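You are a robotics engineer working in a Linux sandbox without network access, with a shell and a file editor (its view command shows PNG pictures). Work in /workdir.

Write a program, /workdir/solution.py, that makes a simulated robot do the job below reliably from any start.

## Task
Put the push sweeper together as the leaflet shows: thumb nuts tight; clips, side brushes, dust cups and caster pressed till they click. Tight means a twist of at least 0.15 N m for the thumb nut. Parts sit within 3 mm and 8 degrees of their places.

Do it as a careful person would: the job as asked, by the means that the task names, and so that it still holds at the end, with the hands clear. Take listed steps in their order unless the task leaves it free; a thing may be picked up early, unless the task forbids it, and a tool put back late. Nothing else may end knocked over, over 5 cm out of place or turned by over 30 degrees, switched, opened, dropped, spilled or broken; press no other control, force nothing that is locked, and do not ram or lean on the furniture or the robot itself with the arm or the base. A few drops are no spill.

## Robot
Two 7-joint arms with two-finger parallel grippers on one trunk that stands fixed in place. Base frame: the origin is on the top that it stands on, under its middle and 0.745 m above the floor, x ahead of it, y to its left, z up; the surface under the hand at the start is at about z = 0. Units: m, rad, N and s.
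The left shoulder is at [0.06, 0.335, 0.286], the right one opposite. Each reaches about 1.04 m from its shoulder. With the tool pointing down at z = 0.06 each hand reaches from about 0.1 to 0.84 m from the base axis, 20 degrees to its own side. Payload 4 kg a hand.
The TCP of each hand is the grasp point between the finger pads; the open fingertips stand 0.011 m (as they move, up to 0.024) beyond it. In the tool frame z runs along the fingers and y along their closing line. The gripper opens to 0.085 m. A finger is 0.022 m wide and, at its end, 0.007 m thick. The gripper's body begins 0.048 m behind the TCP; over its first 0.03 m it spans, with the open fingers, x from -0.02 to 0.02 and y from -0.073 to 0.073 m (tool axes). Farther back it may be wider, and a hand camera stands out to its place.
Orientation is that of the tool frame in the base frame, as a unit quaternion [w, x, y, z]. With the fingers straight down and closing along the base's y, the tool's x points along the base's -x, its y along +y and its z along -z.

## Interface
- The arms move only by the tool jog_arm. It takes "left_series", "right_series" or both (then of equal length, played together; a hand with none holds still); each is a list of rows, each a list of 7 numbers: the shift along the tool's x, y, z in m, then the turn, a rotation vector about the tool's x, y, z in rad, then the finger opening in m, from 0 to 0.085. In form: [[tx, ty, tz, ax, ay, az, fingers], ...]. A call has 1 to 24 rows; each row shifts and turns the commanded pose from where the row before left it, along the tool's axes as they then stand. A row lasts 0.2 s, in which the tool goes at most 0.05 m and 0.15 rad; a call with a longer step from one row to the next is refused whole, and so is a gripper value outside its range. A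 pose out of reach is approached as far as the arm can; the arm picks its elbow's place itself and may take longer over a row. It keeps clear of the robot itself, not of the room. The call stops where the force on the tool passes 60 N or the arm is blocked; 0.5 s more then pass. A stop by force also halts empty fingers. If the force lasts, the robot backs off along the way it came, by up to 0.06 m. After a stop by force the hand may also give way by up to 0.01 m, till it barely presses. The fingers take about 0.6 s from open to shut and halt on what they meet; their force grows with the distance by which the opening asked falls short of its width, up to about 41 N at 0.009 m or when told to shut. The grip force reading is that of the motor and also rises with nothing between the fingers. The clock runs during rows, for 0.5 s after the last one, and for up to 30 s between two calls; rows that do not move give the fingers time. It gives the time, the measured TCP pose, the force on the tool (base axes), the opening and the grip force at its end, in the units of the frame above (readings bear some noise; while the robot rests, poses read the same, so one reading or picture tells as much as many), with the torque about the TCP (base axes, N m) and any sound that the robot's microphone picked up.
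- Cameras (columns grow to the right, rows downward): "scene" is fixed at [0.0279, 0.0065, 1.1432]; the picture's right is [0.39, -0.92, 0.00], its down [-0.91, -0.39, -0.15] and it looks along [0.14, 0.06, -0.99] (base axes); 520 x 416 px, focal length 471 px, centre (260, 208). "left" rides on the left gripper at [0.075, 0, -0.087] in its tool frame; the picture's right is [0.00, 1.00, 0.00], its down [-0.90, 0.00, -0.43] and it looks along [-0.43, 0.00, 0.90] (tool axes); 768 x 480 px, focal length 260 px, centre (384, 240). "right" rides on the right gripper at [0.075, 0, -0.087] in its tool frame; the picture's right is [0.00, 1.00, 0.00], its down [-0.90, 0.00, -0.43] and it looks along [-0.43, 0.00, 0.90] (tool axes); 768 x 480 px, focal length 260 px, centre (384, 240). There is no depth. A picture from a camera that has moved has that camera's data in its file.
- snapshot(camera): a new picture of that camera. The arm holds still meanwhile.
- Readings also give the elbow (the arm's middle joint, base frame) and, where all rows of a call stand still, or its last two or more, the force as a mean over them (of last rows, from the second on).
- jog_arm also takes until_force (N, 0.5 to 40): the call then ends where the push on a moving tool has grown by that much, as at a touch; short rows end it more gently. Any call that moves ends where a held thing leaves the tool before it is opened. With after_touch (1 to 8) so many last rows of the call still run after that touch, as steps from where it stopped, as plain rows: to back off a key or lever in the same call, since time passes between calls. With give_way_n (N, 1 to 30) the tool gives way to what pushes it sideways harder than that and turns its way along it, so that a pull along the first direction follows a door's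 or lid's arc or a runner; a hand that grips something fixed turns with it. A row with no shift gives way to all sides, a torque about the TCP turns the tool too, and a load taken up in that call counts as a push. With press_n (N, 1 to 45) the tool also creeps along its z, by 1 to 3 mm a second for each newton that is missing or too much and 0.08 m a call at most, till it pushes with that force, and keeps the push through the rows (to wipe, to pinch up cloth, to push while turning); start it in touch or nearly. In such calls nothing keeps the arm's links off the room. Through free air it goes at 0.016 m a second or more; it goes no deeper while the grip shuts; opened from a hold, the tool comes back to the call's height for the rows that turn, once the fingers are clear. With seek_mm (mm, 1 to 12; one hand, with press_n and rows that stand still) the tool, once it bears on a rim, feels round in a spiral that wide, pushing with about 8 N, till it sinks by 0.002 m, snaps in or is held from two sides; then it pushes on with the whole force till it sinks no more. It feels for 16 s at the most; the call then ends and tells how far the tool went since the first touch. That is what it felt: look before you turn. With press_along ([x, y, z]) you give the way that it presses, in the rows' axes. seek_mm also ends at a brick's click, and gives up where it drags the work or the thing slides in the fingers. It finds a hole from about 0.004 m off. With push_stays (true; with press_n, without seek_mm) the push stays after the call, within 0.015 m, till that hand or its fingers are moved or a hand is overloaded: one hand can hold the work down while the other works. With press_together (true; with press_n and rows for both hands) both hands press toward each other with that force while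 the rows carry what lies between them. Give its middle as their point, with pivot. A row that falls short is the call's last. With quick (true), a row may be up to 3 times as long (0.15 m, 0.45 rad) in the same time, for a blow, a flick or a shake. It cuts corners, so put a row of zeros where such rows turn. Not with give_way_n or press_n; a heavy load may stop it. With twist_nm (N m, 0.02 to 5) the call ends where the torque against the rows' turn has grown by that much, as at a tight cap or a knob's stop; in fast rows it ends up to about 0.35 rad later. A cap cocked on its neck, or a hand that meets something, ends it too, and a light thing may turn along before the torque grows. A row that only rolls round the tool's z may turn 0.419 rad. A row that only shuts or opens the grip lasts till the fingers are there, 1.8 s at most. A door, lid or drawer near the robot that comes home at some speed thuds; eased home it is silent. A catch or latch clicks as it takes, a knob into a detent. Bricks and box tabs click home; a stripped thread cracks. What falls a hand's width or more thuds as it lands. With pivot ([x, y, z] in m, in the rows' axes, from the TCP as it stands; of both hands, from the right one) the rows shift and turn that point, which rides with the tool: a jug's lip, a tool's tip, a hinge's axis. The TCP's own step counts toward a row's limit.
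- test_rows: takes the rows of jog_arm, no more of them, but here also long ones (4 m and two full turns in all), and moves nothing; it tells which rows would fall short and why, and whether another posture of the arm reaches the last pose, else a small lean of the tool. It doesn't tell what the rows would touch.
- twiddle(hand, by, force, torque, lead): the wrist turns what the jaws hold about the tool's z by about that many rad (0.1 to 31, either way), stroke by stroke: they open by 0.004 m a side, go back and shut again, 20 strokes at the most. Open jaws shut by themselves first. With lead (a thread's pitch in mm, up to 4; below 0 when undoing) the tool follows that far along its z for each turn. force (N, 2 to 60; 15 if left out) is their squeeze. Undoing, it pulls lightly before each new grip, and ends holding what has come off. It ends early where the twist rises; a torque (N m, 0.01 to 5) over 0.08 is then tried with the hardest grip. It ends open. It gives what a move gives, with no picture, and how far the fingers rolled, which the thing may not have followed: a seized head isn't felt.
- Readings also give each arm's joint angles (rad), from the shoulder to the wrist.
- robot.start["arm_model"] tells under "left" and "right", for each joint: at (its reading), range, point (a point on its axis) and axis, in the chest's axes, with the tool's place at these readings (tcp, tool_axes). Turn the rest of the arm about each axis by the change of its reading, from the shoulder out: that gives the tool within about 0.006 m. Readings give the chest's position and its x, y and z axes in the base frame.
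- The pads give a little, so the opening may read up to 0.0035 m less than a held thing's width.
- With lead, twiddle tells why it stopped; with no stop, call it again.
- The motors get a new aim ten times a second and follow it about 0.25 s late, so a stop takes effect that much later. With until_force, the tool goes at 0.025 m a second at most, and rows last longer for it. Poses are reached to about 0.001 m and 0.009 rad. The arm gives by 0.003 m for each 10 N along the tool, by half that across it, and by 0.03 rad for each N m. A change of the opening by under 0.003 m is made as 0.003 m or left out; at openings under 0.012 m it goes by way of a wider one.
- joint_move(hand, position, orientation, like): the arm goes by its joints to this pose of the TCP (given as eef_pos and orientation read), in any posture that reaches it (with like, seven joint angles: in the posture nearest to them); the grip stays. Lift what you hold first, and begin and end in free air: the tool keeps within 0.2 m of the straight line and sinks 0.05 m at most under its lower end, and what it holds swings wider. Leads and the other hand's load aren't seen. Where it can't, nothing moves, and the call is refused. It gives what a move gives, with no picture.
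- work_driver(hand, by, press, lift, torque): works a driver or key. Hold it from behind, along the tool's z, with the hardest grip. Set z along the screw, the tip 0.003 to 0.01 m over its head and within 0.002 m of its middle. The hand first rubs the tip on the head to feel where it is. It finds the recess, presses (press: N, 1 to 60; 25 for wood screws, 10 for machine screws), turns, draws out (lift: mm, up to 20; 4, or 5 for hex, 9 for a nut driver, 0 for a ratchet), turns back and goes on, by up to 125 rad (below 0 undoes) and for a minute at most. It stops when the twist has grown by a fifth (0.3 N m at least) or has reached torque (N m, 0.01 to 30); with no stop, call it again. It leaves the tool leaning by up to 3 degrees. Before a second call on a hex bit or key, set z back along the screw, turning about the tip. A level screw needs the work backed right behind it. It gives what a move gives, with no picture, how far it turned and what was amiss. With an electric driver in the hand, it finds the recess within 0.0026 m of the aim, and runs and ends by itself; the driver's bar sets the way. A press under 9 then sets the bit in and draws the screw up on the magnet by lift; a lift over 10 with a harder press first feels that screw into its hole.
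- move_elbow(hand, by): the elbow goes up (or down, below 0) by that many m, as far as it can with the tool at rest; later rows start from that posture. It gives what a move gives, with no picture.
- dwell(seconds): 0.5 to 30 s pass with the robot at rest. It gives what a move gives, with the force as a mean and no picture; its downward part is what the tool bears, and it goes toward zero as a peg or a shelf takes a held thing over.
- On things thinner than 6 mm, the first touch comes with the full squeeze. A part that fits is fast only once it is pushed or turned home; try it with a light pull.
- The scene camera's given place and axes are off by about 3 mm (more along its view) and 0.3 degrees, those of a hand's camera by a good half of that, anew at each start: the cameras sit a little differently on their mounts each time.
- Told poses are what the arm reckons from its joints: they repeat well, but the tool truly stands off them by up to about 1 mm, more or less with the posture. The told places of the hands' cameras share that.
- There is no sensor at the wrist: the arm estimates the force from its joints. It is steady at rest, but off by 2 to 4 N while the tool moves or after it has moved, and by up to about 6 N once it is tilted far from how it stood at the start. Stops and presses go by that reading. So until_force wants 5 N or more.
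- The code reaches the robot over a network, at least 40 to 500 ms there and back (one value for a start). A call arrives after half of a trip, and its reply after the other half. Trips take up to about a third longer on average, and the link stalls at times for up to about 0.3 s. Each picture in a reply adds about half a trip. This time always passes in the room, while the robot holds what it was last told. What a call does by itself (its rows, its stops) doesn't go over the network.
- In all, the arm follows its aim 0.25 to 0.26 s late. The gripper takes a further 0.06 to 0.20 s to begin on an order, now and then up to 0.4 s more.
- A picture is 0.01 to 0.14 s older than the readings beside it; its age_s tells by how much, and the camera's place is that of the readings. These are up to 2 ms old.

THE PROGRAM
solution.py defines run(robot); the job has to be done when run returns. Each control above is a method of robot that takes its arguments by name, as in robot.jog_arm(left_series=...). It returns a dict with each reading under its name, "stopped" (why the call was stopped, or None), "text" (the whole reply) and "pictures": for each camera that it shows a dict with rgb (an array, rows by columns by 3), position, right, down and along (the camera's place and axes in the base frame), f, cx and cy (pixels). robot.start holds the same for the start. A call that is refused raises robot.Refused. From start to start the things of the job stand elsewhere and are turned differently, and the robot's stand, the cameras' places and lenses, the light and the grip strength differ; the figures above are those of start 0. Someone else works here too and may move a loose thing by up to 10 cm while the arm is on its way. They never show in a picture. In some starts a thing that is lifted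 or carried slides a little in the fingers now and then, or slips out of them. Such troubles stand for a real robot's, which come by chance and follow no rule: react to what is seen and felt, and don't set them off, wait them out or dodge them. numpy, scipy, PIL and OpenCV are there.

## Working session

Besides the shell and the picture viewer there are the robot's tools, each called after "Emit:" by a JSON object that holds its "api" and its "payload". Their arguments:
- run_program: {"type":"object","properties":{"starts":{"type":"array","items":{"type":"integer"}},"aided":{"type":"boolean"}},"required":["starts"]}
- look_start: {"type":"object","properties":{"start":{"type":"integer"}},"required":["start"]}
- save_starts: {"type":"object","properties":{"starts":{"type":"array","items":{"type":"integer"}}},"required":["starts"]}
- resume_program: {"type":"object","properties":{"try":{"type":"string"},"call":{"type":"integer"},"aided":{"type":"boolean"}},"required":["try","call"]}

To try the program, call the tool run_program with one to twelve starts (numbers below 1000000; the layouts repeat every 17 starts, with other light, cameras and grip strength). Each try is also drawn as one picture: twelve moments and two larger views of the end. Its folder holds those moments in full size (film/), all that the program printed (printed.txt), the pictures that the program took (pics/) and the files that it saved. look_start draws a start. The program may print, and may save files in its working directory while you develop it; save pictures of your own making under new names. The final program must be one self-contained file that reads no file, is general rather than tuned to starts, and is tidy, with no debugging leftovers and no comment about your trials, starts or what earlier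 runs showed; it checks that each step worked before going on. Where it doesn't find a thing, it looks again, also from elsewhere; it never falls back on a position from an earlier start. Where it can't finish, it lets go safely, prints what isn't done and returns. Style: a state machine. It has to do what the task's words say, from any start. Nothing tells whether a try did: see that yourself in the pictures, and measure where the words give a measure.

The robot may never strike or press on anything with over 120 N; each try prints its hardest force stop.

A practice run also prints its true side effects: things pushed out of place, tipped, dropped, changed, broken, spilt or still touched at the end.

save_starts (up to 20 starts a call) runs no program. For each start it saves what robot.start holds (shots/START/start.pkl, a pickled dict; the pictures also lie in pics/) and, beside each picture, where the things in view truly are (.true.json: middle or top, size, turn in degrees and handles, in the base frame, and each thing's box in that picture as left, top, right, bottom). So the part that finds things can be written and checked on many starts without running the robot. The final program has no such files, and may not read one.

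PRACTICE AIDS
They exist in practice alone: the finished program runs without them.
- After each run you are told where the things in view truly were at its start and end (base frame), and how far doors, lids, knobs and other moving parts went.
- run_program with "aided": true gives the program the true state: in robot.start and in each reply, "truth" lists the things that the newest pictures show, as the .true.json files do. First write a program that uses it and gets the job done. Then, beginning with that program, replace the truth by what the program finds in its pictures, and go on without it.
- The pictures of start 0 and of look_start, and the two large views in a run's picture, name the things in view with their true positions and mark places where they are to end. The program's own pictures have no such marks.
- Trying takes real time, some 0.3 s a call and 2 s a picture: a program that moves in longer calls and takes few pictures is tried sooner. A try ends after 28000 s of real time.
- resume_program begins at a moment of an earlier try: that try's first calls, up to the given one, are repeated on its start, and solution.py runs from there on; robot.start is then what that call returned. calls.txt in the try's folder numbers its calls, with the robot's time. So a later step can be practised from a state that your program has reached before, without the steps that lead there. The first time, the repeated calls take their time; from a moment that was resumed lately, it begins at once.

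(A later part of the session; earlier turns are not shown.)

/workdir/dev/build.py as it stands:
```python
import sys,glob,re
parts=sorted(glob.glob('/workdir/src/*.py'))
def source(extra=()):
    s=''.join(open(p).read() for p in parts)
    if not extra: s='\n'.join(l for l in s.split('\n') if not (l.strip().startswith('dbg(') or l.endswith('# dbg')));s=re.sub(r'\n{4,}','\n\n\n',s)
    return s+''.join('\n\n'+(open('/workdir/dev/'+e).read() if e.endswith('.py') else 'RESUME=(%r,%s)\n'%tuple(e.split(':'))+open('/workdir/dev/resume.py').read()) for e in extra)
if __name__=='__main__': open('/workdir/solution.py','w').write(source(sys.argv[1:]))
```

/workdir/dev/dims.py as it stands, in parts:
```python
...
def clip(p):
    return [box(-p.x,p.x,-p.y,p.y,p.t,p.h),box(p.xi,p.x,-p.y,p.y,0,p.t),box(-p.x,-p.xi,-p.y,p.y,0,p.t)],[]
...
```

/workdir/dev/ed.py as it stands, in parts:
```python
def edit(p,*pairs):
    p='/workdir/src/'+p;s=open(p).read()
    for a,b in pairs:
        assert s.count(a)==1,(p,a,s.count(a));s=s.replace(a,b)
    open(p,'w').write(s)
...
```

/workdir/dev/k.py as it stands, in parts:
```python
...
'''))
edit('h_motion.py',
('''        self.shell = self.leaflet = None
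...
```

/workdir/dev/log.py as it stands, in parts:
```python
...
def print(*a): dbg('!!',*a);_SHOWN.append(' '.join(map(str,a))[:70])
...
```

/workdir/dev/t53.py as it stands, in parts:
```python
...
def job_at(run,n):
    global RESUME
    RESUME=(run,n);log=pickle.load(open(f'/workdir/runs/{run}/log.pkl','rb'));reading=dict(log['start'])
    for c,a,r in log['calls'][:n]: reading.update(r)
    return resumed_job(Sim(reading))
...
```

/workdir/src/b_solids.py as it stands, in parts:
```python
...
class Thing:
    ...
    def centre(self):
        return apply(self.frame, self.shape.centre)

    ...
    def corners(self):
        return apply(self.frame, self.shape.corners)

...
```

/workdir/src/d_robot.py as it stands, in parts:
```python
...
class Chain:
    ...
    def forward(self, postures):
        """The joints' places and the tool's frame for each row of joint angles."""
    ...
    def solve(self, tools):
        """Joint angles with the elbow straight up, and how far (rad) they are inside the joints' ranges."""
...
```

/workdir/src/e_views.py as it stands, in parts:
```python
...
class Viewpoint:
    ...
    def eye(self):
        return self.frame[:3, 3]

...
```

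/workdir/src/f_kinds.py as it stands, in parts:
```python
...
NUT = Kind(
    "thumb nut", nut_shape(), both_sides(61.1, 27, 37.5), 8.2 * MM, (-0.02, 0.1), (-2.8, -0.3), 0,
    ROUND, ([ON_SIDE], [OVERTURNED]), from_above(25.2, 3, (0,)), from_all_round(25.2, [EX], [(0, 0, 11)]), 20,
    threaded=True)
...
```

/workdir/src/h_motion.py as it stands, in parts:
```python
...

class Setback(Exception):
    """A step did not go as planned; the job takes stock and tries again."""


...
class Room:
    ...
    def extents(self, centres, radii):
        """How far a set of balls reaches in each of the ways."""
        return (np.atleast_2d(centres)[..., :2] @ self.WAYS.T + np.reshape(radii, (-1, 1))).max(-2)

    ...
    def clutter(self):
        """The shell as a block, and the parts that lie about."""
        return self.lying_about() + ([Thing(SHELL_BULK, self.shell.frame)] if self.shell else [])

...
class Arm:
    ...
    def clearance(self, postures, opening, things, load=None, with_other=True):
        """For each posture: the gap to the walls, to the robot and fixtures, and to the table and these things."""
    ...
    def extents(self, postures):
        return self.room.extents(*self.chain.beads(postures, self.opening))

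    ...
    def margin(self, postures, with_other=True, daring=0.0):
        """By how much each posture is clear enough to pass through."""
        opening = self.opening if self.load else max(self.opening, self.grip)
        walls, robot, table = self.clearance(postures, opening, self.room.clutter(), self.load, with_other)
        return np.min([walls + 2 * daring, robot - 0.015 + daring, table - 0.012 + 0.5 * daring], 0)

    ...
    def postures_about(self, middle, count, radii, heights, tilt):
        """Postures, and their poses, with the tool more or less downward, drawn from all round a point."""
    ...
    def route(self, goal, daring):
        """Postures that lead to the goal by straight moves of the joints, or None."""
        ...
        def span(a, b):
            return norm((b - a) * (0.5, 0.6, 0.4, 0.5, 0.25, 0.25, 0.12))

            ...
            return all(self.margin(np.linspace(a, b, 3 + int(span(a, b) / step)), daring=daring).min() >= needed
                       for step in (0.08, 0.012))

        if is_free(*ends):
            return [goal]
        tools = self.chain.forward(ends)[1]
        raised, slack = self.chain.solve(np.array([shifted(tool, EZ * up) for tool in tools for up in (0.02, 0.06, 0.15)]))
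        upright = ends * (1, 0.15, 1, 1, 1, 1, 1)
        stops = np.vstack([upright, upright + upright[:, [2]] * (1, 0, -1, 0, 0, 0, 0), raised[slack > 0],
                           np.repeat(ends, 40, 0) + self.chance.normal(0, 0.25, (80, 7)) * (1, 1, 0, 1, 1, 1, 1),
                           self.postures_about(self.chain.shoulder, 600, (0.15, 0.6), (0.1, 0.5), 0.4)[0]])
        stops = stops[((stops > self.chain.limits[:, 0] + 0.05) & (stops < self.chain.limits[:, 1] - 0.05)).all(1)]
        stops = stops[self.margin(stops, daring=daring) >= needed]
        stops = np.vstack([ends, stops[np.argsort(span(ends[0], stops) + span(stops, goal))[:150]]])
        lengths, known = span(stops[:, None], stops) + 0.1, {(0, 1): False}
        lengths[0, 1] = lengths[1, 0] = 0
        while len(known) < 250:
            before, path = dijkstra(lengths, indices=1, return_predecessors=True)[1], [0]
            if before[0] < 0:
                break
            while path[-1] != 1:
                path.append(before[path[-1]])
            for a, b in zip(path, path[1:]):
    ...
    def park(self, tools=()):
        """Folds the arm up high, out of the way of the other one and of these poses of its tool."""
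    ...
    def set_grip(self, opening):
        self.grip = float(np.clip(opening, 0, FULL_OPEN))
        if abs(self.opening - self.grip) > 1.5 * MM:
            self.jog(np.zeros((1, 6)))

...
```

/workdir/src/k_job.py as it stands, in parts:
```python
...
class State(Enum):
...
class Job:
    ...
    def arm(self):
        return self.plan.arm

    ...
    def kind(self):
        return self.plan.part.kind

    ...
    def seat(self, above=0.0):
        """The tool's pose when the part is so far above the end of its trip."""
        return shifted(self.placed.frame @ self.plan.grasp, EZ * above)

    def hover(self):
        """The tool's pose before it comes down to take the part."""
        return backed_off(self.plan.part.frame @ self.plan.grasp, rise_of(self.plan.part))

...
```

```bash
cd /workdir; sed -n 290,543p src/k_job.py; cat dev/t53.py
```

```text
        self.scout.notice(arm.look())
        return State.CHOOSE

    def let_go(self, play):
        arm = self.arm
        arm.load = None
        arm.set_grip(max(arm.opening, self.plan.width + 2 * play))
        arm.slide(backed_off(arm.aim, max(CARRY_HEIGHT + 0.025 - arm.aim[2, 3], 0.03)), 0.008)
        arm.open_wide()

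    # ---- fitting it

    def sight(self):
        """Looks at the shell and the held part; tells whether either is far from where it was taken to be."""
        view, before = self.arm.look(), self.seat()
        self.follow_load(view)
        self.scout.track_shell(view, [self.arm.carried])
        dbg('  seat', off(self.seat(), before))
        return norm(self.seat()[:3, 3] - before[:3, 3]) > 0.012 or norm(turn_of(self.seat() @ inverse(before))) > 5 * DEG

    def align(self):
        if self.carry_on([self.plan.place]) is State.SET_ASIDE:
            return State.SET_ASIDE
        arm, high = self.arm, rise_of(self.placed)
        arm.other.park([arm.tool, self.seat(0.05)])
        arm.travel(self.seat(high))
        if not self.sight():
            arm.slide(self.seat(self.kind.entry + 4 * MM))
            if not self.sight():
                return State.INSERT
            arm.slide(shifted(arm.aim, EZ * (high - self.gap())))
        self.rounds += 4
        return State.ALIGN if self.rounds < PATIENCE else self.carry_on([])

    def insert(self):
        arm, kind = self.arm, self.kind
        low = kind.entry - 3 * MM if kind is NUT else 0.5 * MM
        for attempt, aim in enumerate(AIMS @ arm.level_axes.T[:2]):
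            if attempt:
                arm.slide(shifted(arm.aim, EZ * (kind.entry + 4 * MM - self.gap())), 4 * MM)
                self.sight()
                arm.slide(shifted(self.seat(kind.entry + 3 * MM), aim), 4 * MM)
            enough = min((2.2 + 0.4 * attempt + 1.3 * kind.clicks) * MM, kind.entry / 2)
            enough = kind.entry + 1.2 * MM if kind is NUT else enough
            target = shifted(self.seat(low), aim)
            arm.sink(target)
            for share in (0.25, -0.25, 0.5) * kind.meshes:
                if enough < self.gap() < kind.entry - 4 * MM:
                    arm.sink(nudged(target, np.r_[0, 0, 0, EZ * share * kind.period], self.placed.centre))
            dbg('  insert', attempt, 'gap', round(self.gap() / MM, 1), ((arm.tool[:3, 3] - self.seat()[:3, 3]) @ self.room.shell.frame[:3, :2] / MM).round(1), arm.force)
            if self.gap() < enough:
                break
        else:
            raise Setback(f"the {kind.name} doesn't go into its place")
        self.is_placed = True
        for force in (18, 30) * kind.clicks:
            if not self.room.heard_click:
                arm.push_down(force)
                dbg('  push', force, 'gap', round(self.gap() / MM, 1), arm.force, self.room.heard_click)
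        return State.START_THREAD if kind is NUT else State.RELEASE

    def start_thread(self):
        arm = self.arm
        arm.push_down(8, np.tile(np.r_[0, 0, 0, EZ * STROKE / 16], (16, 1)))
        dbg('  started', round(self.gap() / MM, 1), arm.force, round(arm.twist, 3))
        self.has_slid_down = self.gap() < 3.5 * MM
        return State.RELEASE

    def height_of_nut(self):
        """How far the nut between the open fingers stands above its seat, as the camera sees it."""
        view = self.arm.look()
        before = self.seat()  # dbg
        self.scout.track_shell(view, [self.placed])
        nut = self.scout.at_place(self.placed, [view])
        dbg('  gap', round(self.gap() / MM, 1), 'shell yaw', round(yaw_of(self.room.shell.frame) / DEG, 1), off(self.seat(), before), self.arm.posture.round(2))
        if nut is None:
            raise Setback("the thumb nut is not on its stud")
        return nut.height_over(self.placed.frame)

    def grip_nut(self, height, depth):
        """Takes the nut at the beginning of a stroke, and bears down on it as far as the arm gives by that depth."""
        arm = self.arm
        arm.slide(self.seat(height))
        arm.set_grip(0)
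        if abs(arm.opening - self.plan.width) > 2.5 * MM:
            raise Setback("the fingers don't find the thumb nut")
        arm.step(shifted(arm.aim, -EZ * depth), 2 * MM)

    def free_nut(self):
        arm = self.arm
        arm.step(shifted(arm.aim, EZ * (arm.tool[2, 3] - arm.aim[2, 3])), 2 * MM)
        arm.set_grip(self.plan.width + 2 * WIDE_PLAY)

    def screw_down(self):
        arm, lead, midway = self.arm, PITCH * STROKE / math.tau, spun(EZ * STROKE / 2)
        arm.other.park([self.seat(0.05) @ midway])
        arm.travel(self.seat(0.05) @ midway)
        arm.grip = self.plan.width + 2 * WIDE_PLAY
        arm.slide(self.seat(NUT.entry + 4 * MM) @ midway)
        for _ in range(10):
            levels = np.arange(self.height_of_nut(), NEARLY_DOWN + lead, -lead)[:3]
            if not len(levels):
                return State.TIGHTEN
            for level in levels:
                self.grip_nut(level, 2 * MM)
                is_stiff = arm.roll(STROKE, 0.2, PITCH, twist_nm=0.35)
                dbg('  stroke', is_stiff, round(arm.twist, 2), arm.force) if is_stiff else 0
                self.free_nut()
                if is_stiff:
                    break
        raise Setback("the thumb nut doesn't run down its thread")

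    def turn_against_twist(self, idle):
        """One short stroke, bearing down to hold the shell; gives the turn after which the nut felt tight, if it did."""
        arm, twists, before = self.arm, [], self.room.shell.frame
        self.grip_nut(0, 7 * MM)
        while len(twists) < 3 or len(twists) < 14 and np.mean(twists[-3:]) < TIGHT:
            arm.roll(NUDGE, NUDGE)
            twists.append(arm.twist - idle)
        dbg('  twists', np.round(twists, 2), arm.force, off(arm.tool, self.seat()))
        self.free_nut()
        is_down = self.height_of_nut() < 0.8 * MM
        dragged = norm(turn_of(self.room.shell.frame @ inverse(before)))
        if is_down and (np.mean(twists[-3:]) >= TIGHT or dragged > 5 * DEG):
            return len(twists) * NUDGE - dragged
        return math.inf

    def tighten(self):
        """The twist is read against that of an empty stroke. A tight nut resists again as soon as it is taken anew."""
        arm, idle, has_resisted = self.arm, [], False
        arm.slide(self.seat(MM))
        for _ in range(9):
            arm.roll(1.5 * NUDGE, 2 * NUDGE)
            idle.append(arm.twist)
        dbg('  idle', np.round(idle, 2))
        for _ in range(12):
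            free_turn = self.turn_against_twist(np.mean(idle))
            if has_resisted and free_turn < 30 * DEG:
                self.is_tight = True
                return State.RELEASE
            has_resisted = math.isfinite(free_turn)
        self.rounds += PATIENCE // 4
        raise Setback("the thumb nut doesn't get tight")

    def release(self):
        self.is_placed = True
        self.let_go(CLOSE_PLAY)
        return State.CHECK

    def check(self):
        scout, kind, view = self.scout, self.kind, self.arm.look()
        scout.track_shell(view, [self.placed])
        self.last_place, found = self.placed.centre, scout.at_place(self.placed, [view])
        if self.is_tight or kind.clicks and self.room.heard_click:
            return State.RECORD
        if self.has_slid_down:
            overturned = scout.at_place(self.placed.at(self.placed.frame @ NUT.rests[-1]), [view])
            if overturned and overturned.score > 0.85 * (found.score if found else 0):
                self.has_slid_down = False
                return self.reject(overturned, "the thumb nut is upside down")
        if not self.sits(found, self.plan.place):
            views = scout.views_of(self.placed.centre, 0.7 * self.placed.shape.radius)
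            found = scout.at_place(self.placed, views)
        if not self.sits(found, self.plan.place):
            return self.reject(found, f"the {kind.name} doesn't sit in its place")
        return State.SCREW_DOWN if kind is NUT else State.PRESS if kind.clicks else State.RECORD

    def reject(self, part, reason):
        """The part counts as loose again, and is looked for if it wasn't seen."""
        print(reason)
        self.room.parts += [part] * bool(part)
        self.rejections, self.troubles, self.rounds = self.rejections + 1, self.troubles + 1, self.rounds + 2
        return State.CHOOSE

    def press(self):
        arm, tool = self.arm, self.planner.pressing(self.arm, self.placed)
        if tool is not None:
            arm.other.park([tool])
            arm.travel(shifted(tool, EZ * 0.04))
            arm.set_grip(0)
            arm.slide(shifted(tool, EZ * 0.01))
            arm.sink(tool)
            for force in (25, 35, 45):
                if not self.room.heard_click:
                    arm.push_down(force)
                    dbg('  press', force, off(arm.tool, tool), arm.force, self.room.heard_click)
            arm.slide(shifted(tool, EZ * 0.04))
            arm.open_wide()
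        if self.room.heard_click:
            return State.RECORD
        return self.reject(replace(self.placed, evidence=0.25), f"the {self.kind.name} doesn't click")

    def record(self):
        plan, room = self.plan, self.room
        room.parts.append(Part(plan.part.shape, plan.goal, self.kind, fitted=True))
        room.open_places[self.kind] = [place for place in room.open_places[self.kind] if place is not plan.place]
        self.begin_afresh()
        return State.CHOOSE

    # ---- setbacks, and the end

    def recover(self):
        """Frees the hand from where the setback left it."""
        if self.room.shell is None:
            return State.GET_BEARINGS
        if self.plan:
            arm = self.arm
            if isinstance(self.setback, Slip):
                self.last_place = apply(arm.tool, apply(inverse(self.plan.grasp), self.kind.shape.centre))
                self.is_placed |= self.plan.place is not None and norm((self.last_place - self.placed.centre)[:2]) < 4 * MM
            elif not self.scout.has_lost_shell:
                self.planner.shun(arm, arm.tool)
            self.is_placed |= bool(self.kind.clicks and arm.load and self.room.heard_click)
            if arm.load and not self.is_placed:
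                arm.step(shifted(arm.aim, EZ * max(CARRY_HEIGHT - arm.carried.corners[:, 2].min(), 0)), 8 * MM)
            else:
                self.let_go(CLOSE_PLAY if self.is_placed else self.plan.play)
        return State.FIND_SHELL if self.scout.has_lost_shell else self.take_up_again([])

    def find_shell(self):
        self.scout.find_shell_again()
        return self.take_up_again([self.plan.place] if self.plan and self.plan.place is not None else [])

    def take_up_again(self, places):
        """The state in which the work goes on after a setback; a part in the fingers may go to these places."""
        if self.is_placed:
            return State.CHECK
        if self.plan and self.arm.load:
            return self.carry_on(places)
        if self.plan:
            self.scout.notice(self.arm.look())
        return State.CHOOSE if all(arm.calibrated for arm in self.arms) or self.rounds > PATIENCE else State.SURVEY

    def give_up(self):
        """Sets down what is still held, straight below where it is, and lifts the open hands."""
        for arm in self.arms:
            with suppress(Setback):
                if arm.load:
                    arm.sink(shifted(arm.aim, -EZ * arm.carried.corners[:, 2].min()))
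            arm.load = None
            with suppress(Setback):
                arm.set_grip(arm.opening + 2 * CLOSE_PLAY)
                arm.step(backed_off(arm.aim, max(0.15 - arm.aim[2, 3], 0)), 8 * MM)
        return State.CLEAR_HANDS

    def clear_hands(self):
        for arm in self.arms:
            with suppress(Setback):
                arm.park()
        return State.DONE


def run(robot):
    Job(robot).run()
from lib import *
import lib
exec(open('resume.py').read())
LOG={'calls':[]}
def job_at(run,n):
    global RESUME
    RESUME=(run,n);log=pickle.load(open(f'/workdir/runs/{run}/log.pkl','rb'));reading=dict(log['start'])
    for c,a,r in log['calls'][:n]: reading.update(r)
    return resumed_job(Sim(reading))
if __name__=='__main__':
    job=job_at(sys.argv[1],int(sys.argv[2]));room=job.room
    if len(sys.argv)>3:
        room.parts=[p for p in room.parts if not(p.kind is NUT and p.centre[0]>0)];room.open_places[NUT]=NUT.places[:1]
    for p in room.loose: p.studied=p.is_sure
    s=State.CHOOSE;t=time.time()
    while s is State.CHOOSE:
        print(s,round(time.time()-t));s=getattr(job,s.name.lower())()
    print(s,job.robot.n,round(time.time()-t))
    p=job.plan;hover=backed_off(p.part.frame@p.grasp,rise_of(p.part));job.arm.other.park([hover,job.seat(0.05)]);print(job.arm.can_open_wide(job.arm.chain.solve(hover[None])[0][0]))
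    job.arm.set_grip(p.width+2*p.play);job.arm.travel(hover);print(job.arm.clearance(job.arm.posture[None],job.arm.opening,[]),job.robot.n)
```

```bash
cd /workdir; cat src/d_robot.py; cat dev/lib.py; ls shots/6 shots/6/pics
```

```text
# ---------------------------------------------------------------- the robot's body

FULL_OPEN = 0.085
CAMERA = pose((0.075, 0, -0.0874), turn(EY * -0.445) @ turn(EZ * math.pi / 2))
FOCAL, PICTURE_SIZE = 260.0, np.array([768, 480])
POLE = Thing(Shape([rod(50, 0, 90, sides=12), box(-110, 70, -34, 34, 86, 122),
                    prism(circle(22, sides=8), 100, 700, top=circle(22, -145, sides=8)),
                    box(-220, 20, -110, 110, 700, 950)]), np.eye(4))
HAND_BULK = Shape([box(-22, 22, -76, 76, -105, 26), box(-60, 100, -55, 55, -190, -80)])


def tip_reach(opening):
    """How far the fingertips stand beyond the TCP; they swing on links 57.5 mm long."""
    return math.sqrt(0.0575 ** 2 - (opening / 2 - 0.0057) ** 2) - 0.033


@lru_cache(maxsize=None)
def hand_shape(opening_mm):
    """The gripper as its camera sees it, in the tool's frame."""
    half, tip = opening_mm / 2, tip_reach(opening_mm * MM) / MM
    links = np.float32([(half + 1, tip - 38), (half + 15, tip - 37), (half + 32, tip - 46),
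                        (70, -80), (70, -105), (5, -105), (5, -75)])
    solids = [box(-17, 17, -32, 32, -105, -54), rod(39, -160, -100, sides=12)]
    for s in (1, -1):
        solids += [box(-11, 11, s * half, s * (half + 7.5), tip - 38, tip),
                   box(-9, 9, s * (half + 7), s * (half + 13), tip - 45, tip - 6.5),
                   prism(cv2.convexHull(links)[:, 0] * (s, 1), -19.5, 19.5, 0)]
    return Shape(solids)


@lru_cache(maxsize=None)
def hand_beads(opening_mm):
    """Balls (x, y, z, radius) that fill the gripper, in the tool's frame."""
    half, tip = opening_mm / 2, tip_reach(opening_mm * MM) / MM
    finger = [(x, half + y, tip - 0.5, 0.5) for x in (-10.5, -3.5, 3.5, 10.5) for y in (0.5, 7)]
    finger += [(x, half + 3.75, tip - z, 3.75) for x in (-7.5, 0, 7.5) for z in (4, 11, 18, 26)]
    finger += [(x, half + y, tip - z, r) for x in (-4.5, 4.5) for y, z, r in ((9, 10, 4), (11, 20, 7))]
    finger += [(0, half + 14, tip - 33, 12), (0, half + 17, tip - 48, 18)]
    finger += [(0, 43 + half / 6, z, 22) for z in (-62, -88)]
    body = [(0, 0, -72, 20), (0, 0, -95, 30), (0, 0, -122, 42), (-42, 0, -103, 28), (79, 10, -99, 23), (79, -10, -99, 23),
            (52, 22, -152, 36), (52, -22, -152, 36)]
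    return np.vstack([finger, np.multiply(finger, (1, -1, 1, 1)), body]) * MM


@lru_cache(maxsize=None)
def link_shape(length_mm, radius_mm):
    return Shape([rod(radius_mm, -0.8 * radius_mm, length_mm + 0.8 * radius_mm, sides=10)])


def link(start, end, radius_mm):
    return Thing(link_shape(round(norm(end - start) / 0.01) * 10, radius_mm), pose(start, aligning(EZ, end - start)))


class Chain:
    """One arm's kinematics, from the model that the robot gives."""

    # the joints between which balls are strung, the share of the way for each ball, their radius
    LIMBS = ((1, 3, (0.3, 0.47, 0.65, 0.82, 1), 0.066), (3, 5, (0.2, 0.4, 0.6, 0.8), 0.056),
             (5, 6, (0, 0.4, 0.75), 0.05))
    UPPER_BEADS, LIMB_BEADS = 5, 12

    def __init__(self, start, side):
        model, chest = start["arm_model"][side], np.array(start["chest position"])
        self.zero, self.limits = np.array(model["at"]), np.array(model["range"])
        self.points, self.axes = np.array(model["point"]) + chest, unit(np.array(model["axis"]))
        self.tool = pose(model["tcp"] + chest, Rotation.from_matrix(np.transpose(model["tool_axes"])).as_matrix())
        points, tools = self.forward(np.zeros((1, 7)))
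        self.shoulder = np.r_[points[0, 0, :2], points[0, 1, 2]]
        self.upper, self.fore, self.hand = np.diff([*points[0, [1, 3, 5], 2], tools[0, 2, 3]])
        turned = [self.forward(np.eye(7)[[k]] * 0.1)[1][0] @ inverse(tools[0]) for k in range(7)]
        self.senses = np.sign([turn_of(frame).sum() for frame in turned])

    def forward(self, postures):
        """The joints' places and the tool's frame for each row of joint angles."""
        axes, place = np.eye(3)[None], np.zeros((len(postures), 3))
        points = []
        for point, axis, angles in zip(self.points, self.axes, (postures - self.zero).T):
            points.append(axes @ point + place)
            axes = axes @ Rotation.from_rotvec(angles[:, None] * axis).as_matrix()
            place = points[-1] - axes @ point
        frames = np.tile(np.eye(4), (len(postures), 1, 1))
        frames[:, :3, :3], frames[:, :3, 3] = axes, place
        return np.stack(points, 1), frames @ self.tool

    def solve(self, tools):
        """Joint angles with the elbow straight up, and how far (rad) they are inside the joints' ranges."""
        wrist = tools[:, :3, 3] - self.hand * tools[:, :3, 2] - self.shoulder
        out, heading = norm(wrist[:, :2]), np.arctan2(wrist[:, 1], wrist[:, 0])
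        bend = (out ** 2 + wrist[:, 2] ** 2 - self.upper ** 2 - self.fore ** 2) / (2 * self.upper * self.fore)
        elbow = np.arccos(np.clip(bend, -1, 1))
        lift = np.arctan2(out, wrist[:, 2]) - np.arctan2(self.fore * np.sin(elbow),
                                                         self.upper + self.fore * np.cos(elbow))
        forearm = Rotation.from_euler("ZY", np.c_[heading, lift + elbow]).as_matrix()
        rest = forearm.transpose(0, 2, 1) @ tools[:, :3, :3] @ turn(EZ * math.pi)
        sign = np.where(rest[:, 0, 2] < 0, -1, 1)
        postures = np.c_[heading, lift, 0 * lift, elbow, np.arctan2(sign * rest[:, 1, 2], sign * rest[:, 0, 2]),
                         sign * np.arccos(np.clip(rest[:, 2, 2], -1, 1)),
                         np.arctan2(sign * rest[:, 2, 1], -sign * rest[:, 2, 0])] * self.senses
        slack = np.minimum(postures - self.limits[:, 0], self.limits[:, 1] - postures)
        slack[:, 3] = np.minimum(slack[:, 3], elbow - 0.25)
        slack[:, 6] -= 0.1
        return postures, np.minimum(slack.min(1), 3 * (out - 0.12))

    def beads(self, postures, opening):
        """The centres (posture, ball, xyz) and the radii of balls that fill the arm and its hand."""
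        points, tools = self.forward(postures)
        hand = hand_beads(round(opening / MM))
        centres = [points[:, [a]] + (points[:, [b]] - points[:, [a]]) * np.reshape(shares, (1, -1, 1))
                   for a, b, shares, _ in self.LIMBS]
        centres.append(hand[:, :3] @ tools[:, :3, :3].transpose(0, 2, 1) + tools[:, None, :3, 3])
        radii = [radius for _, _, shares, radius in self.LIMBS for _ in shares]
        return np.concatenate(centres, 1), np.r_[radii, hand[:, 3]]

    def column(self):
        return link(self.shoulder * (1, 1, 0), self.shoulder, 52)

    def raised_arm(self):
        return link(self.shoulder, self.shoulder + EZ * self.upper, 85)

    def limbs(self, posture):
        points = self.forward(posture[None])[0][0]
        return [link(points[1], points[3], 68), link(points[3], points[5], 60), link(points[5], points[6], 50)]
import sys,json,glob,pickle,time
sys.path.insert(0,'/workdir/dev')
import build as _b
for _p in _b.parts: exec(compile(open(_p).read(),_p,'exec'))
def dbg(*a): print(*a)
np.set_printoptions(precision=3,suppress=True,linewidth=200)
def start_of(s): return pickle.load(open(f'/workdir/shots/{s}/start.pkl','rb'))
def grid(ims,cols):
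    h=max(i.shape[0] for i in ims);w=max(i.shape[1] for i in ims);W=np.zeros((h*((len(ims)+cols-1)//cols),w*cols,3),np.uint8)
    for k,i in enumerate(ims): W[k//cols*h:k//cols*h+i.shape[0],k%cols*w:k%cols*w+i.shape[1]]=i
    return W
def save(ims,cols,name='a'): cv2.imwrite(f'/workdir/v/{name}.png',grid(ims,cols)[...,::-1])
def load_pic(f):
    c=json.load(open(f.replace('.png','.json')));c={k:np.array(v) if isinstance(v,list) else v for k,v in c.items()};c['rgb']=cv2.imread(f)[...,::-1];return c
def tool_of(st,side):
    w,x,y,z=st[side+'_orientation'];return pose(st[side+'_eef_pos'],Rotation.from_quat([x,y,z,w]).as_matrix())
def start_views(st):
    ch={s:Chain(st,s) for s in('left','right')};B=[POLE]
    for s,c in ch.items(): B+=[c.column(),Thing(hand_shape(85),tool_of(st,s))]
    out=[]
    for s,o in (('left','right'),('right','left')):
        v=View(st['pictures'][s],np.eye(4),B+ch[s].limbs(np.array(st[s+'_joint angles']))[:2]+ch[o].limbs(np.array(st[o+'_joint angles'])));out.append(v)
    return out
def canvas(v,scale=1): return cv2.resize(np.clip(v.image*130,0,255).astype(np.uint8),None,fx=scale,fy=scale,interpolation=cv2.INTER_CUBIC)
def dots(im,v,thing,scale=1,col=(255,0,0),others=(),r=8,off=(0,0)):
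    o=Outline(v,thing,others)
    if len(o):
        for q in (o.drawn(thing.frame)[0]-off+0.5)*scale-0.5: cv2.circle(im,tuple((q*16).astype(int).tolist()),r,col,-1,cv2.LINE_AA,4)
def truth(s,name):
    th={}
    for f in glob.glob(f'/workdir/shots/{s}/pics/*.true.json'):
        for t in json.load(open(f))['things']:
            if t['name']==name: th[tuple(t['centre'])]=t
    return list(th.values())
class FakeRobot:
    Refused=RuntimeError
    def __init__(s,start): s.start=start
class Rec:
    def __init__(s,d):
        s.d=glob.glob(f'/workdir/runs/{d}')[0];s.log=pickle.load(open(s.d+'/log.pkl','rb'));s.room=Room();rb=FakeRobot(s.log['start'])
        s.arms={k:Arm(rb,k,s.room) for k in('left','right')};s.arms['left'].other,s.arms['right'].other=s.arms['right'],s.arms['left']
        s.V=s.log['views'];s.files=sorted(glob.glob(s.d+'/pics/*t.png'))
    def set(s,i):
        e=s.V[i];a=s.arms[e['side']];a.reading=a.other.reading=e['reading'];a.mount=e['mount']
        s.room.shell=None if e['shell'] is None else Thing(SHELL,e['shell']);s.room.leaflet=None if e['leaflet'] is None else Thing(LEAFLET,e['leaflet'])
        if 'KINDS' in globals():
            K={k.name:k for k in KINDS};s.room.parts=[Part(K[n].shape,f,K[n],*t) for n,f,*t in e['parts']]
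            if 'bounds' in e: s.room.bounds=e['bounds'];s.room.on_table=e['on_table'];s.room.stands=[Thing(K[n].stand,f) for n,f in e['stands']]
            a.load=e['load'] and Part(K[e['load'][0]].shape,e['load'][1],K[e['load'][0]])
        return a
    def file(s,i):
        e=s.V[i];fs=[f for f in s.files if f.endswith(e['side']+'.png') and np.allclose(json.load(open(f[:-3]+'json'))['position'],e['pos'],atol=1e-5)]
        return min(fs,key=lambda f:abs(int(f.split('/')[-1].split('_')[0])-e['n']))
    def view(s,i,mount=None):
        a=s.set(i)
        if mount is not None: a.mount=mount
        a.camera_offsets=[np.array(e['pos'])-apply(tool_of(e['reading'],a.side),CAMERA[:3,3]) for e in s.V[:i] if e['side']==a.side]
        v=a.view_of(load_pic(s.file(i)));v.arm=a;v.n=s.V[i]['n'];return v
    def at(s,n): return [i for i,e in enumerate(s.V) if e['n']==n][0]
TN={'comb':'lint comb','roller':'brush roller','wheel':'sweeper wheel','clip':'axle clip','cover':'gear cover','caster':'ball caster'}
def label(im,v,p,scale=1,off=(0,0),col=(255,255,0)):
    q=(v.project(p.centre)-off)*scale;cv2.putText(im,f'{p.kind.name[:7]} {p.score:.2f}',(int(q[0])-25,int(q[1])-14),0,0.38,col,1,cv2.LINE_AA)

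class Sim:
    "kinematic stand-in: joint_move and jog only"
    Refused=RuntimeError
    def __init__(s,start): s.start=start;s.ch={k:Chain(start,k) for k in('left','right')};s.st=dict(start);s.n=0
    def put(s,side,q):
        T=s.ch[side].forward(np.array(q)[None])[1][0];x,y,z,w=Rotation.from_matrix(T[:3,:3]).as_quat()
        s.st.update({side+'_joint angles':list(q),side+'_eef_pos':T[:3,3],side+'_orientation':[w,x,y,z],'stopped':None,'text':''});s.n+=1;return dict(s.st)
    def joint_move(s,hand,position,orientation,like): return s.put(hand,like)
    def jog_arm(s,**a):
        side='left' if 'left_series' in a else 'right';T=tool_of(s.st,side);q=np.array(s.st[side+'_joint angles'])
        for r in a[side+'_series']:
            T=T@pose(r[:3],turn(r[3:6]))
            for _ in range(5):
                F=s.ch[side].forward(np.vstack([q,q+np.eye(7)*1e-4]))[1];e=lambda A:np.r_[A[:3,3]-F[0,:3,3],turn_of(A@inverse(F[0]))]
                q=q+np.linalg.pinv(np.array([e(f) for f in F[1:]]).T/1e-4)@e(T)
        s.st[side+'_width']=r[6];return s.put(side,q)
shots/6:
pics
start.pkl

shots/6/pics:
000_left.json
000_left.png
000_left.true.json
000_right.json
000_right.png
000_right.true.json
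000_scene.json
000_scene.png
000_scene.true.json
```

Emit:
{"api": "look_start", "payload": {"start": 6}}

```text
time: 0.0
left_eef_pos: [0.5389, 0.0667, 0.3466]
left_orientation: [0.001, 0.001, 1.0, 0.0]
left_wrist_force: [0.0, 0.0, 0.0]
left_moment: [0.0, 0.0, 0.0]
left_width: 0.0853
left_finger_force: 0.0
left_joint angles: [0.326, 0.616, -0.393, 0.913, 0.225, 1.646, 2.508]
left_elbow: [0.2899, 0.2581, 0.6311]
right_eef_pos: [0.415, -0.4295, 0.327]
right_orientation: [-0.001, 0.0, 1.0, 0.0]
right_wrist_force: [0.0, 0.0, 0.0]
right_moment: [0.0, 0.0, 0.0]
right_width: 0.0853
right_finger_force: 0.1
right_joint angles: [0.785, 0.363, 1.47, 1.663, -0.363, 1.449, -2.417]
right_elbow: [0.178, -0.228, 0.6769]
chest position: [0.0002, -0.0001, 0.2856]
chest axes: [[1.0, -0.0002, 0.0], [0.0002, 1.0, 0.0], [0.0, 0.0, 1.0]]
pictures: runs/022_start6/pics/000_scene.png, runs/022_start6/pics/000_right.png, runs/022_start6/pics/000_left.png
```

View /workdir/runs/022_start6/pics/000_scene.png

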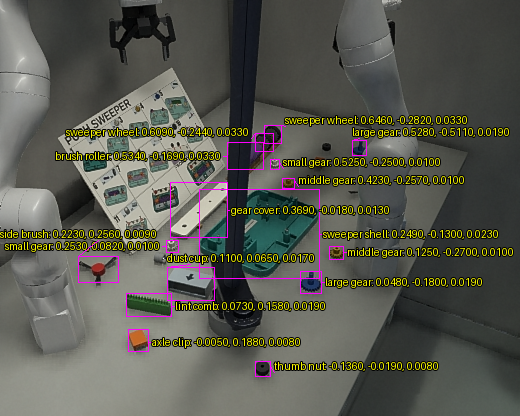

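```bash
cd /workdir; cat > dev/t54.py <<'EOF'
from t53 import *
job=job_at('021_start57',501);room=job.room
room.parts=[p for p in room.parts if not(p.kind is NUT and p.centre[0]>0)];room.open_places[NUT]=NUT.places[:1]
for p in room.loose: p.studied=p.is_sure
s=State.CHOOSE
while s is State.CHOOSE: s=getattr(job,s.name.lower())()
p=job.plan;arm=job.arm;hover=job.hover();take=p.part.frame@p.grasp
arm.other.park([hover,job.seat(0.05)])
print(take,hover,room.hoped.round(3),room.bounds.round(2),sep='\n')
q=arm.chain.solve(np.array([take,hover]))[0];print(q, arm.posture, arm.other.posture)
print(arm.clearance(q,p.width+2*p.play,room.clutter()))
arm.set_grip(p.width+2*p.play)
for d in(0,.006,.012): print(arm.margin(q,daring=d))
print(room.leaflet.corners.min(0),room.leaflet.corners.max(0),room.leaflet.frame)
for pt in room.parts:
    if not pt.fitted: print(pt.kind.name,pt.centre)
EOF
cd dev; python t54.py
```

```text
PLAN thumb nut left 5.1 staged [-0.137 -0.019  0.008] w 25.2 lean 30 30
[[-0.865 -0.01   0.502 -0.145]
 [-0.008  1.     0.005 -0.019]
 [-0.502  0.    -0.865  0.03 ]
 [ 0.     0.     0.     1.   ]]
[[-0.865 -0.01   0.502 -0.145]
 [-0.008  1.     0.005 -0.019]
 [-0.502  0.    -0.865  0.105]
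 [ 0.     0.     0.     1.   ]]
[0.    0.    0.    0.    0.    0.    0.    0.    0.    0.    0.    0.    0.    0.    0.    0.    0.    0.    0.012 0.075 0.1   0.1   0.1   0.1   0.1   0.1   0.1   0.1   0.097 0.036 0.    0.    0.
 0.    0.    0.    0.    0.    0.    0.    0.    0.    0.    0.    0.    0.    0.    0.   ]
[0.95 0.93 0.89 0.83 0.76 0.68 0.59 0.48 0.43 0.43 0.44 0.43 0.43 0.41 0.39 0.37 0.34 0.31 0.27 0.23 0.22 0.23 0.24 0.24 0.24 0.24 0.24 0.24 0.23 0.27 0.31 0.35 0.4  0.44 0.51 0.58 0.65 0.71 0.76
 0.8  0.83 0.88 0.91 0.93 0.93 0.92 0.95 0.96]
[[2.369 0.874 0.    1.659 0.412 1.045 0.475]
 [2.369 0.737 0.    1.631 0.382 1.197 0.545]] [ 0.255 -0.157  0.     1.379  0.     1.918  0.005] [-0.262 -0.156  0.     1.375 -0.     1.922  0.   ]
(array([-0.008, -0.008]), array([0.023, 0.014]), array([0.004, 0.063]))
[-0.008 -0.008]
[-0.005  0.004]
[-0.002  0.011]
[ 0.633 -0.459  0.   ] [0.956 0.007 0.265] [[ 0.943  0.332  0.     0.703]
 [-0.332  0.943  0.    -0.193]
 [ 0.     0.     1.     0.   ]
 [ 0.     0.     0.     1.   ]]
caster [0.77  0.067 0.011]
thumb nut [-0.266 -0.155  0.012]
dust cup [-0.296 -0.157  0.043]
cover [0.42  0.027 0.013]
dust cup [ 0.051 -0.673  0.043]
thumb nut [-0.073 -0.665  0.012]
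dust cup [0.296 0.209 0.02 ]
small gear [0.611 0.124 0.011]
small gear [ 0.755 -0.012  0.011]
thumb nut [-0.156 -0.306  0.012]
thumb nut [-0.545  0.16   0.012]
wheel [-0.498  0.101  0.026]
dust cup [-0.302 -0.426  0.043]
thumb nut [-0.569  0.077  0.012]
thumb nut [-0.469  0.082  0.012]
dust cup [-0.07  -0.609  0.043]
dust cup [0.298 0.16  0.017]
dust cup [ 0.184 -0.42   0.017]
side brush [ 0.333 -0.426  0.008]
thumb nut [-0.046 -0.38   0.012]
side brush [0.222 0.257 0.008]
dust cup [0.11  0.065 0.017]
caster [0.219 0.106 0.011]
thumb nut [-0.137 -0.019  0.008]
```

```bash
cd /workdir; cat >> dev/t54.py <<'EOF'
h0=room.hoped.copy()
for name,h in (('same',h0),('all.1',h0*0+0.1),('all.15',h0*0+.15),('all.3',h0*0+.3)):
    room.hoped=h
    for d in (0,.006,.012):
        t=time.time();r=arm.route(q[1],d);print(name,d,r and np.round(r,2),round(time.time()-t,1))
        if r:
            path=np.vstack([np.linspace(a,b,30) for a,b in zip([arm.posture]+r,r)]);print((arm.extents(path).max(0)-room.bounds).clip(0).round(2));break
EOF
cd dev; python t54.py | tail -32
```

```text
dust cup [ 0.051 -0.673  0.043]
thumb nut [-0.073 -0.665  0.012]
dust cup [0.296 0.209 0.02 ]
small gear [0.611 0.124 0.011]
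small gear [ 0.755 -0.012  0.011]
thumb nut [-0.156 -0.306  0.012]
thumb nut [-0.545  0.16   0.012]
wheel [-0.498  0.101  0.026]
dust cup [-0.302 -0.426  0.043]
thumb nut [-0.569  0.077  0.012]
thumb nut [-0.469  0.082  0.012]
dust cup [-0.07  -0.609  0.043]
dust cup [0.298 0.16  0.017]
dust cup [ 0.184 -0.42   0.017]
side brush [ 0.333 -0.426  0.008]
thumb nut [-0.046 -0.38   0.012]
side brush [0.222 0.257 0.008]
dust cup [0.11  0.065 0.017]
caster [0.219 0.106 0.011]
thumb nut [-0.137 -0.019  0.008]
same 0 None 0.7
same 0.006 None 0.7
same 0.012 None 0.7
all.1 0 None 0.8
all.1 0.006 None 0.6
all.1 0.012 None 0.6
all.15 0 None 0.7
all.15 0.006 None 0.6
all.15 0.012 None 0.6
all.3 0 None 0.6
all.3 0.006 None 0.5
all.3 0.012 None 0.5
```

```bash
cd /workdir; cat > dev/t55.py <<'EOF'
from t53 import *
job=job_at('021_start57',501);room=job.room;arm=job.arms[0];print(arm.chain.limits.T, arm.chain.senses)
job.arms[1].park()
room.hoped=0.1
for lift,elbow in ((0,2.0),(0,2.3),(0,2.45),(-0.2,2.3),(-0.3,2.2),(-0.3,2.45),(0.1,2.45),(-.4,2.0),(-.5,2.2)):
  for q7 in (0,1.57,-1.57,3):
    P=np.array([[h,lift,0,elbow,0,math.pi-lift-elbow,q7] for h in np.linspace(0.3,2.4,30)])
    print(lift,elbow,q7,[c.min().round(3) for c in arm.clearance(P,0.035,room.clutter())],arm.chain.forward(P)[1][0,:3,3].round(2))
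EOF
cd dev; python t55.py
```

```text
[[-3.054 -2.199 -3.054  0.035 -3.054 -2.042 -3.054]
 [ 3.054  2.199  3.054  2.531  3.054  2.042  3.054]] [-1.  1.  1.  1.  1.  1.  1.]
0 2.0 0 [np.float64(0.027), np.float64(-0.039), np.float64(0.185)] [0.33 0.24 0.27]
0 2.0 1.57 [np.float64(0.002), np.float64(-0.025), np.float64(0.185)] [0.33 0.24 0.27]
0 2.0 -1.57 [np.float64(0.035), np.float64(-0.025), np.float64(0.185)] [0.33 0.24 0.27]
0 2.0 3 [np.float64(0.036), np.float64(-0.022), np.float64(0.185)] [0.33 0.24 0.27]
0 2.3 0 [np.float64(0.046), np.float64(-0.012), np.float64(0.107)] [0.28 0.26 0.19]
0 2.3 1.57 [np.float64(0.021), np.float64(0.017), np.float64(0.107)] [0.28 0.26 0.19]
0 2.3 -1.57 [np.float64(0.054), np.float64(0.017), np.float64(0.107)] [0.28 0.26 0.19]
0 2.3 3 [np.float64(0.055), np.float64(0.019), np.float64(0.107)] [0.28 0.26 0.19]
0 2.45 0 [np.float64(0.058), np.float64(0.019), np.float64(0.092)] [0.25 0.27 0.15]
0 2.45 1.57 [np.float64(0.033), np.float64(0.04), np.float64(0.092)] [0.25 0.27 0.15]
0 2.45 -1.57 [np.float64(0.066), np.float64(0.04), np.float64(0.092)] [0.25 0.27 0.15]
0 2.45 3 [np.float64(0.067), np.float64(0.04), np.float64(0.092)] [0.25 0.27 0.15]
-0.2 2.3 0 [np.float64(0.05), np.float64(0.035), np.float64(0.149)] [0.24 0.27 0.23]
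-0.2 2.3 1.57 [np.float64(0.038), np.float64(0.035), np.float64(0.149)] [0.24 0.27 0.23]
-0.2 2.3 -1.57 [np.float64(0.05), np.float64(0.035), np.float64(0.149)] [0.24 0.27 0.23]
-0.2 2.3 3 [np.float64(0.05), np.float64(0.031), np.float64(0.149)] [0.24 0.27 0.23]
-0.3 2.2 0 [np.float64(0.01), np.float64(0.045), np.float64(0.196)] [0.22 0.28 0.28]
-0.3 2.2 1.57 [np.float64(0.01), np.float64(0.045), np.float64(0.196)] [0.22 0.28 0.28]
-0.3 2.2 -1.57 [np.float64(0.01), np.float64(0.045), np.float64(0.196)] [0.22 0.28 0.28]
-0.3 2.2 3 [np.float64(0.01), np.float64(0.021), np.float64(0.196)] [0.22 0.28 0.28]
-0.3 2.45 0 [np.float64(0.01), np.float64(0.015), np.float64(0.143)] [0.19 0.29 0.21]
-0.3 2.45 1.57 [np.float64(0.01), np.float64(0.017), np.float64(0.143)] [0.19 0.29 0.21]
-0.3 2.45 -1.57 [np.float64(0.01), np.float64(0.017), np.float64(0.143)] [0.19 0.29 0.21]
-0.3 2.45 3 [np.float64(0.01), np.float64(-0.016), np.float64(0.143)] [0.19 0.29 0.21]
0.1 2.45 0 [np.float64(0.052), np.float64(0.003), np.float64(0.071)] [0.27 0.26 0.13]
0.1 2.45 1.57 [np.float64(0.027), np.float64(0.027), np.float64(0.071)] [0.27 0.26 0.13]
0.1 2.45 -1.57 [np.float64(0.06), np.float64(0.027), np.float64(0.071)] [0.27 0.26 0.13]
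0.1 2.45 3 [np.float64(0.061), np.float64(0.03), np.float64(0.071)] [0.27 0.26 0.13]
-0.4 2.0 0 [np.float64(-0.03), np.float64(0.02), np.float64(0.273)] [0.2  0.28 0.35]
-0.4 2.0 1.57 [np.float64(-0.03), np.float64(0.02), np.float64(0.273)] [0.2  0.28 0.35]
-0.4 2.0 -1.57 [np.float64(-0.03), np.float64(0.02), np.float64(0.273)] [0.2  0.28 0.35]
-0.4 2.0 3 [np.float64(-0.03), np.float64(0.02), np.float64(0.273)] [0.2  0.28 0.35]
-0.5 2.2 0 [np.float64(-0.068), np.float64(0.035), np.float64(0.224)] [0.16 0.3  0.31]
-0.5 2.2 1.57 [np.float64(-0.068), np.float64(0.004), np.float64(0.224)] [0.16 0.3  0.31]
-0.5 2.2 -1.57 [np.float64(-0.068), np.float64(0.004), np.float64(0.224)] [0.16 0.3  0.31]
-0.5 2.2 3 [np.float64(-0.068), np.float64(0.003), np.float64(0.224)] [0.16 0.3  0.31]
```

```bash
cd /workdir/dev; cat ed.py; python - <<'EOF'
from ed import *
edit('h_motion.py',("""        stops = np.vstack([upright, upright + upright[:, [2]] * (1, 0, -1, 0, 0, 0, 0), raised[slack > 0],
                           np.repeat(ends, 40, 0) + self.chance.normal(0, 0.25, (80, 7)) * (1, 1, 0, 1, 1, 1, 1),
                           self.postures_about(self.chain.shoulder, 600, (0.15, 0.6), (0.1, 0.5), 0.4)[0]])
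        stops = stops[((stops > self.chain.limits[:, 0] + 0.05) & (stops < self.chain.limits[:, 1] - 0.05)).all(1)]
        stops = stops[self.margin(stops, daring=daring) >= needed]
        stops = np.vstack([ends, stops[np.argsort(span(ends[0], stops) + span(stops, goal))[:150]]])
""","""        swung = np.vstack([ends + np.eye(7)[0] * angle for angle in (-0.25, -0.12, 0.12, 0.25)])
        tucked = [(heading + angle, *TUCKED, roll) for heading in ends[:, 0] for angle in (-0.25, 0, 0.25) for roll in ends[:, 6]]
        drawn = np.vstack([np.repeat(ends, 40, 0) + self.chance.normal(0, 0.25, (80, 7)) * (1, 1, 0, 1, 1, 1, 1),
                           self.postures_about(self.chain.shoulder, 600, (0.15, 0.6), (0.1, 0.5), 0.4)[0]])
        stops = np.vstack([upright, upright + upright[:, [2]] * (1, 0, -1, 0, 0, 0, 0), raised[slack > 0], swung, tucked,
                           drawn[np.argsort(span(ends[0], drawn) + span(drawn, goal))]])
        stops = stops[((stops > self.chain.limits[:, 0] + 0.05) & (stops < self.chain.limits[:, 1] - 0.05)).all(1)]
        stops = np.vstack([ends, stops[self.margin(stops, daring=daring) >= needed][:160]])
"""),("""class Setback(Exception):""","""TUCKED = (-0.2, 0, 2.3, 0, 1.04)        # the angles of the middle joints with which an arm swings past the pole


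class Setback(Exception):"""))
EOF
python t54.py | tail -9
```

```text
def edit(p,*pairs):
    p='/workdir/src/'+p;s=open(p).read()
    for a,b in pairs:
        assert s.count(a)==1,(p,a,s.count(a));s=s.replace(a,b)
    open(p,'w').write(s)
def between(p,a,b,new):
    p='/workdir/src/'+p;s=open(p).read();assert s.count(a)==1,(a,s.count(a));i=s.index(a);j=s.index(b,i) if b else len(s)
    open(p,'w').write(s[:i]+new+s[j:])
all.1 0 None 0.6
all.1 0.006 None 0.6
all.1 0.012 None 0.6
all.15 0 None 0.6
all.15 0.006 None 0.6
all.15 0.012 None 0.5
all.3 0 None 0.6
all.3 0.006 None 0.5
all.3 0.012 None 0.7
```

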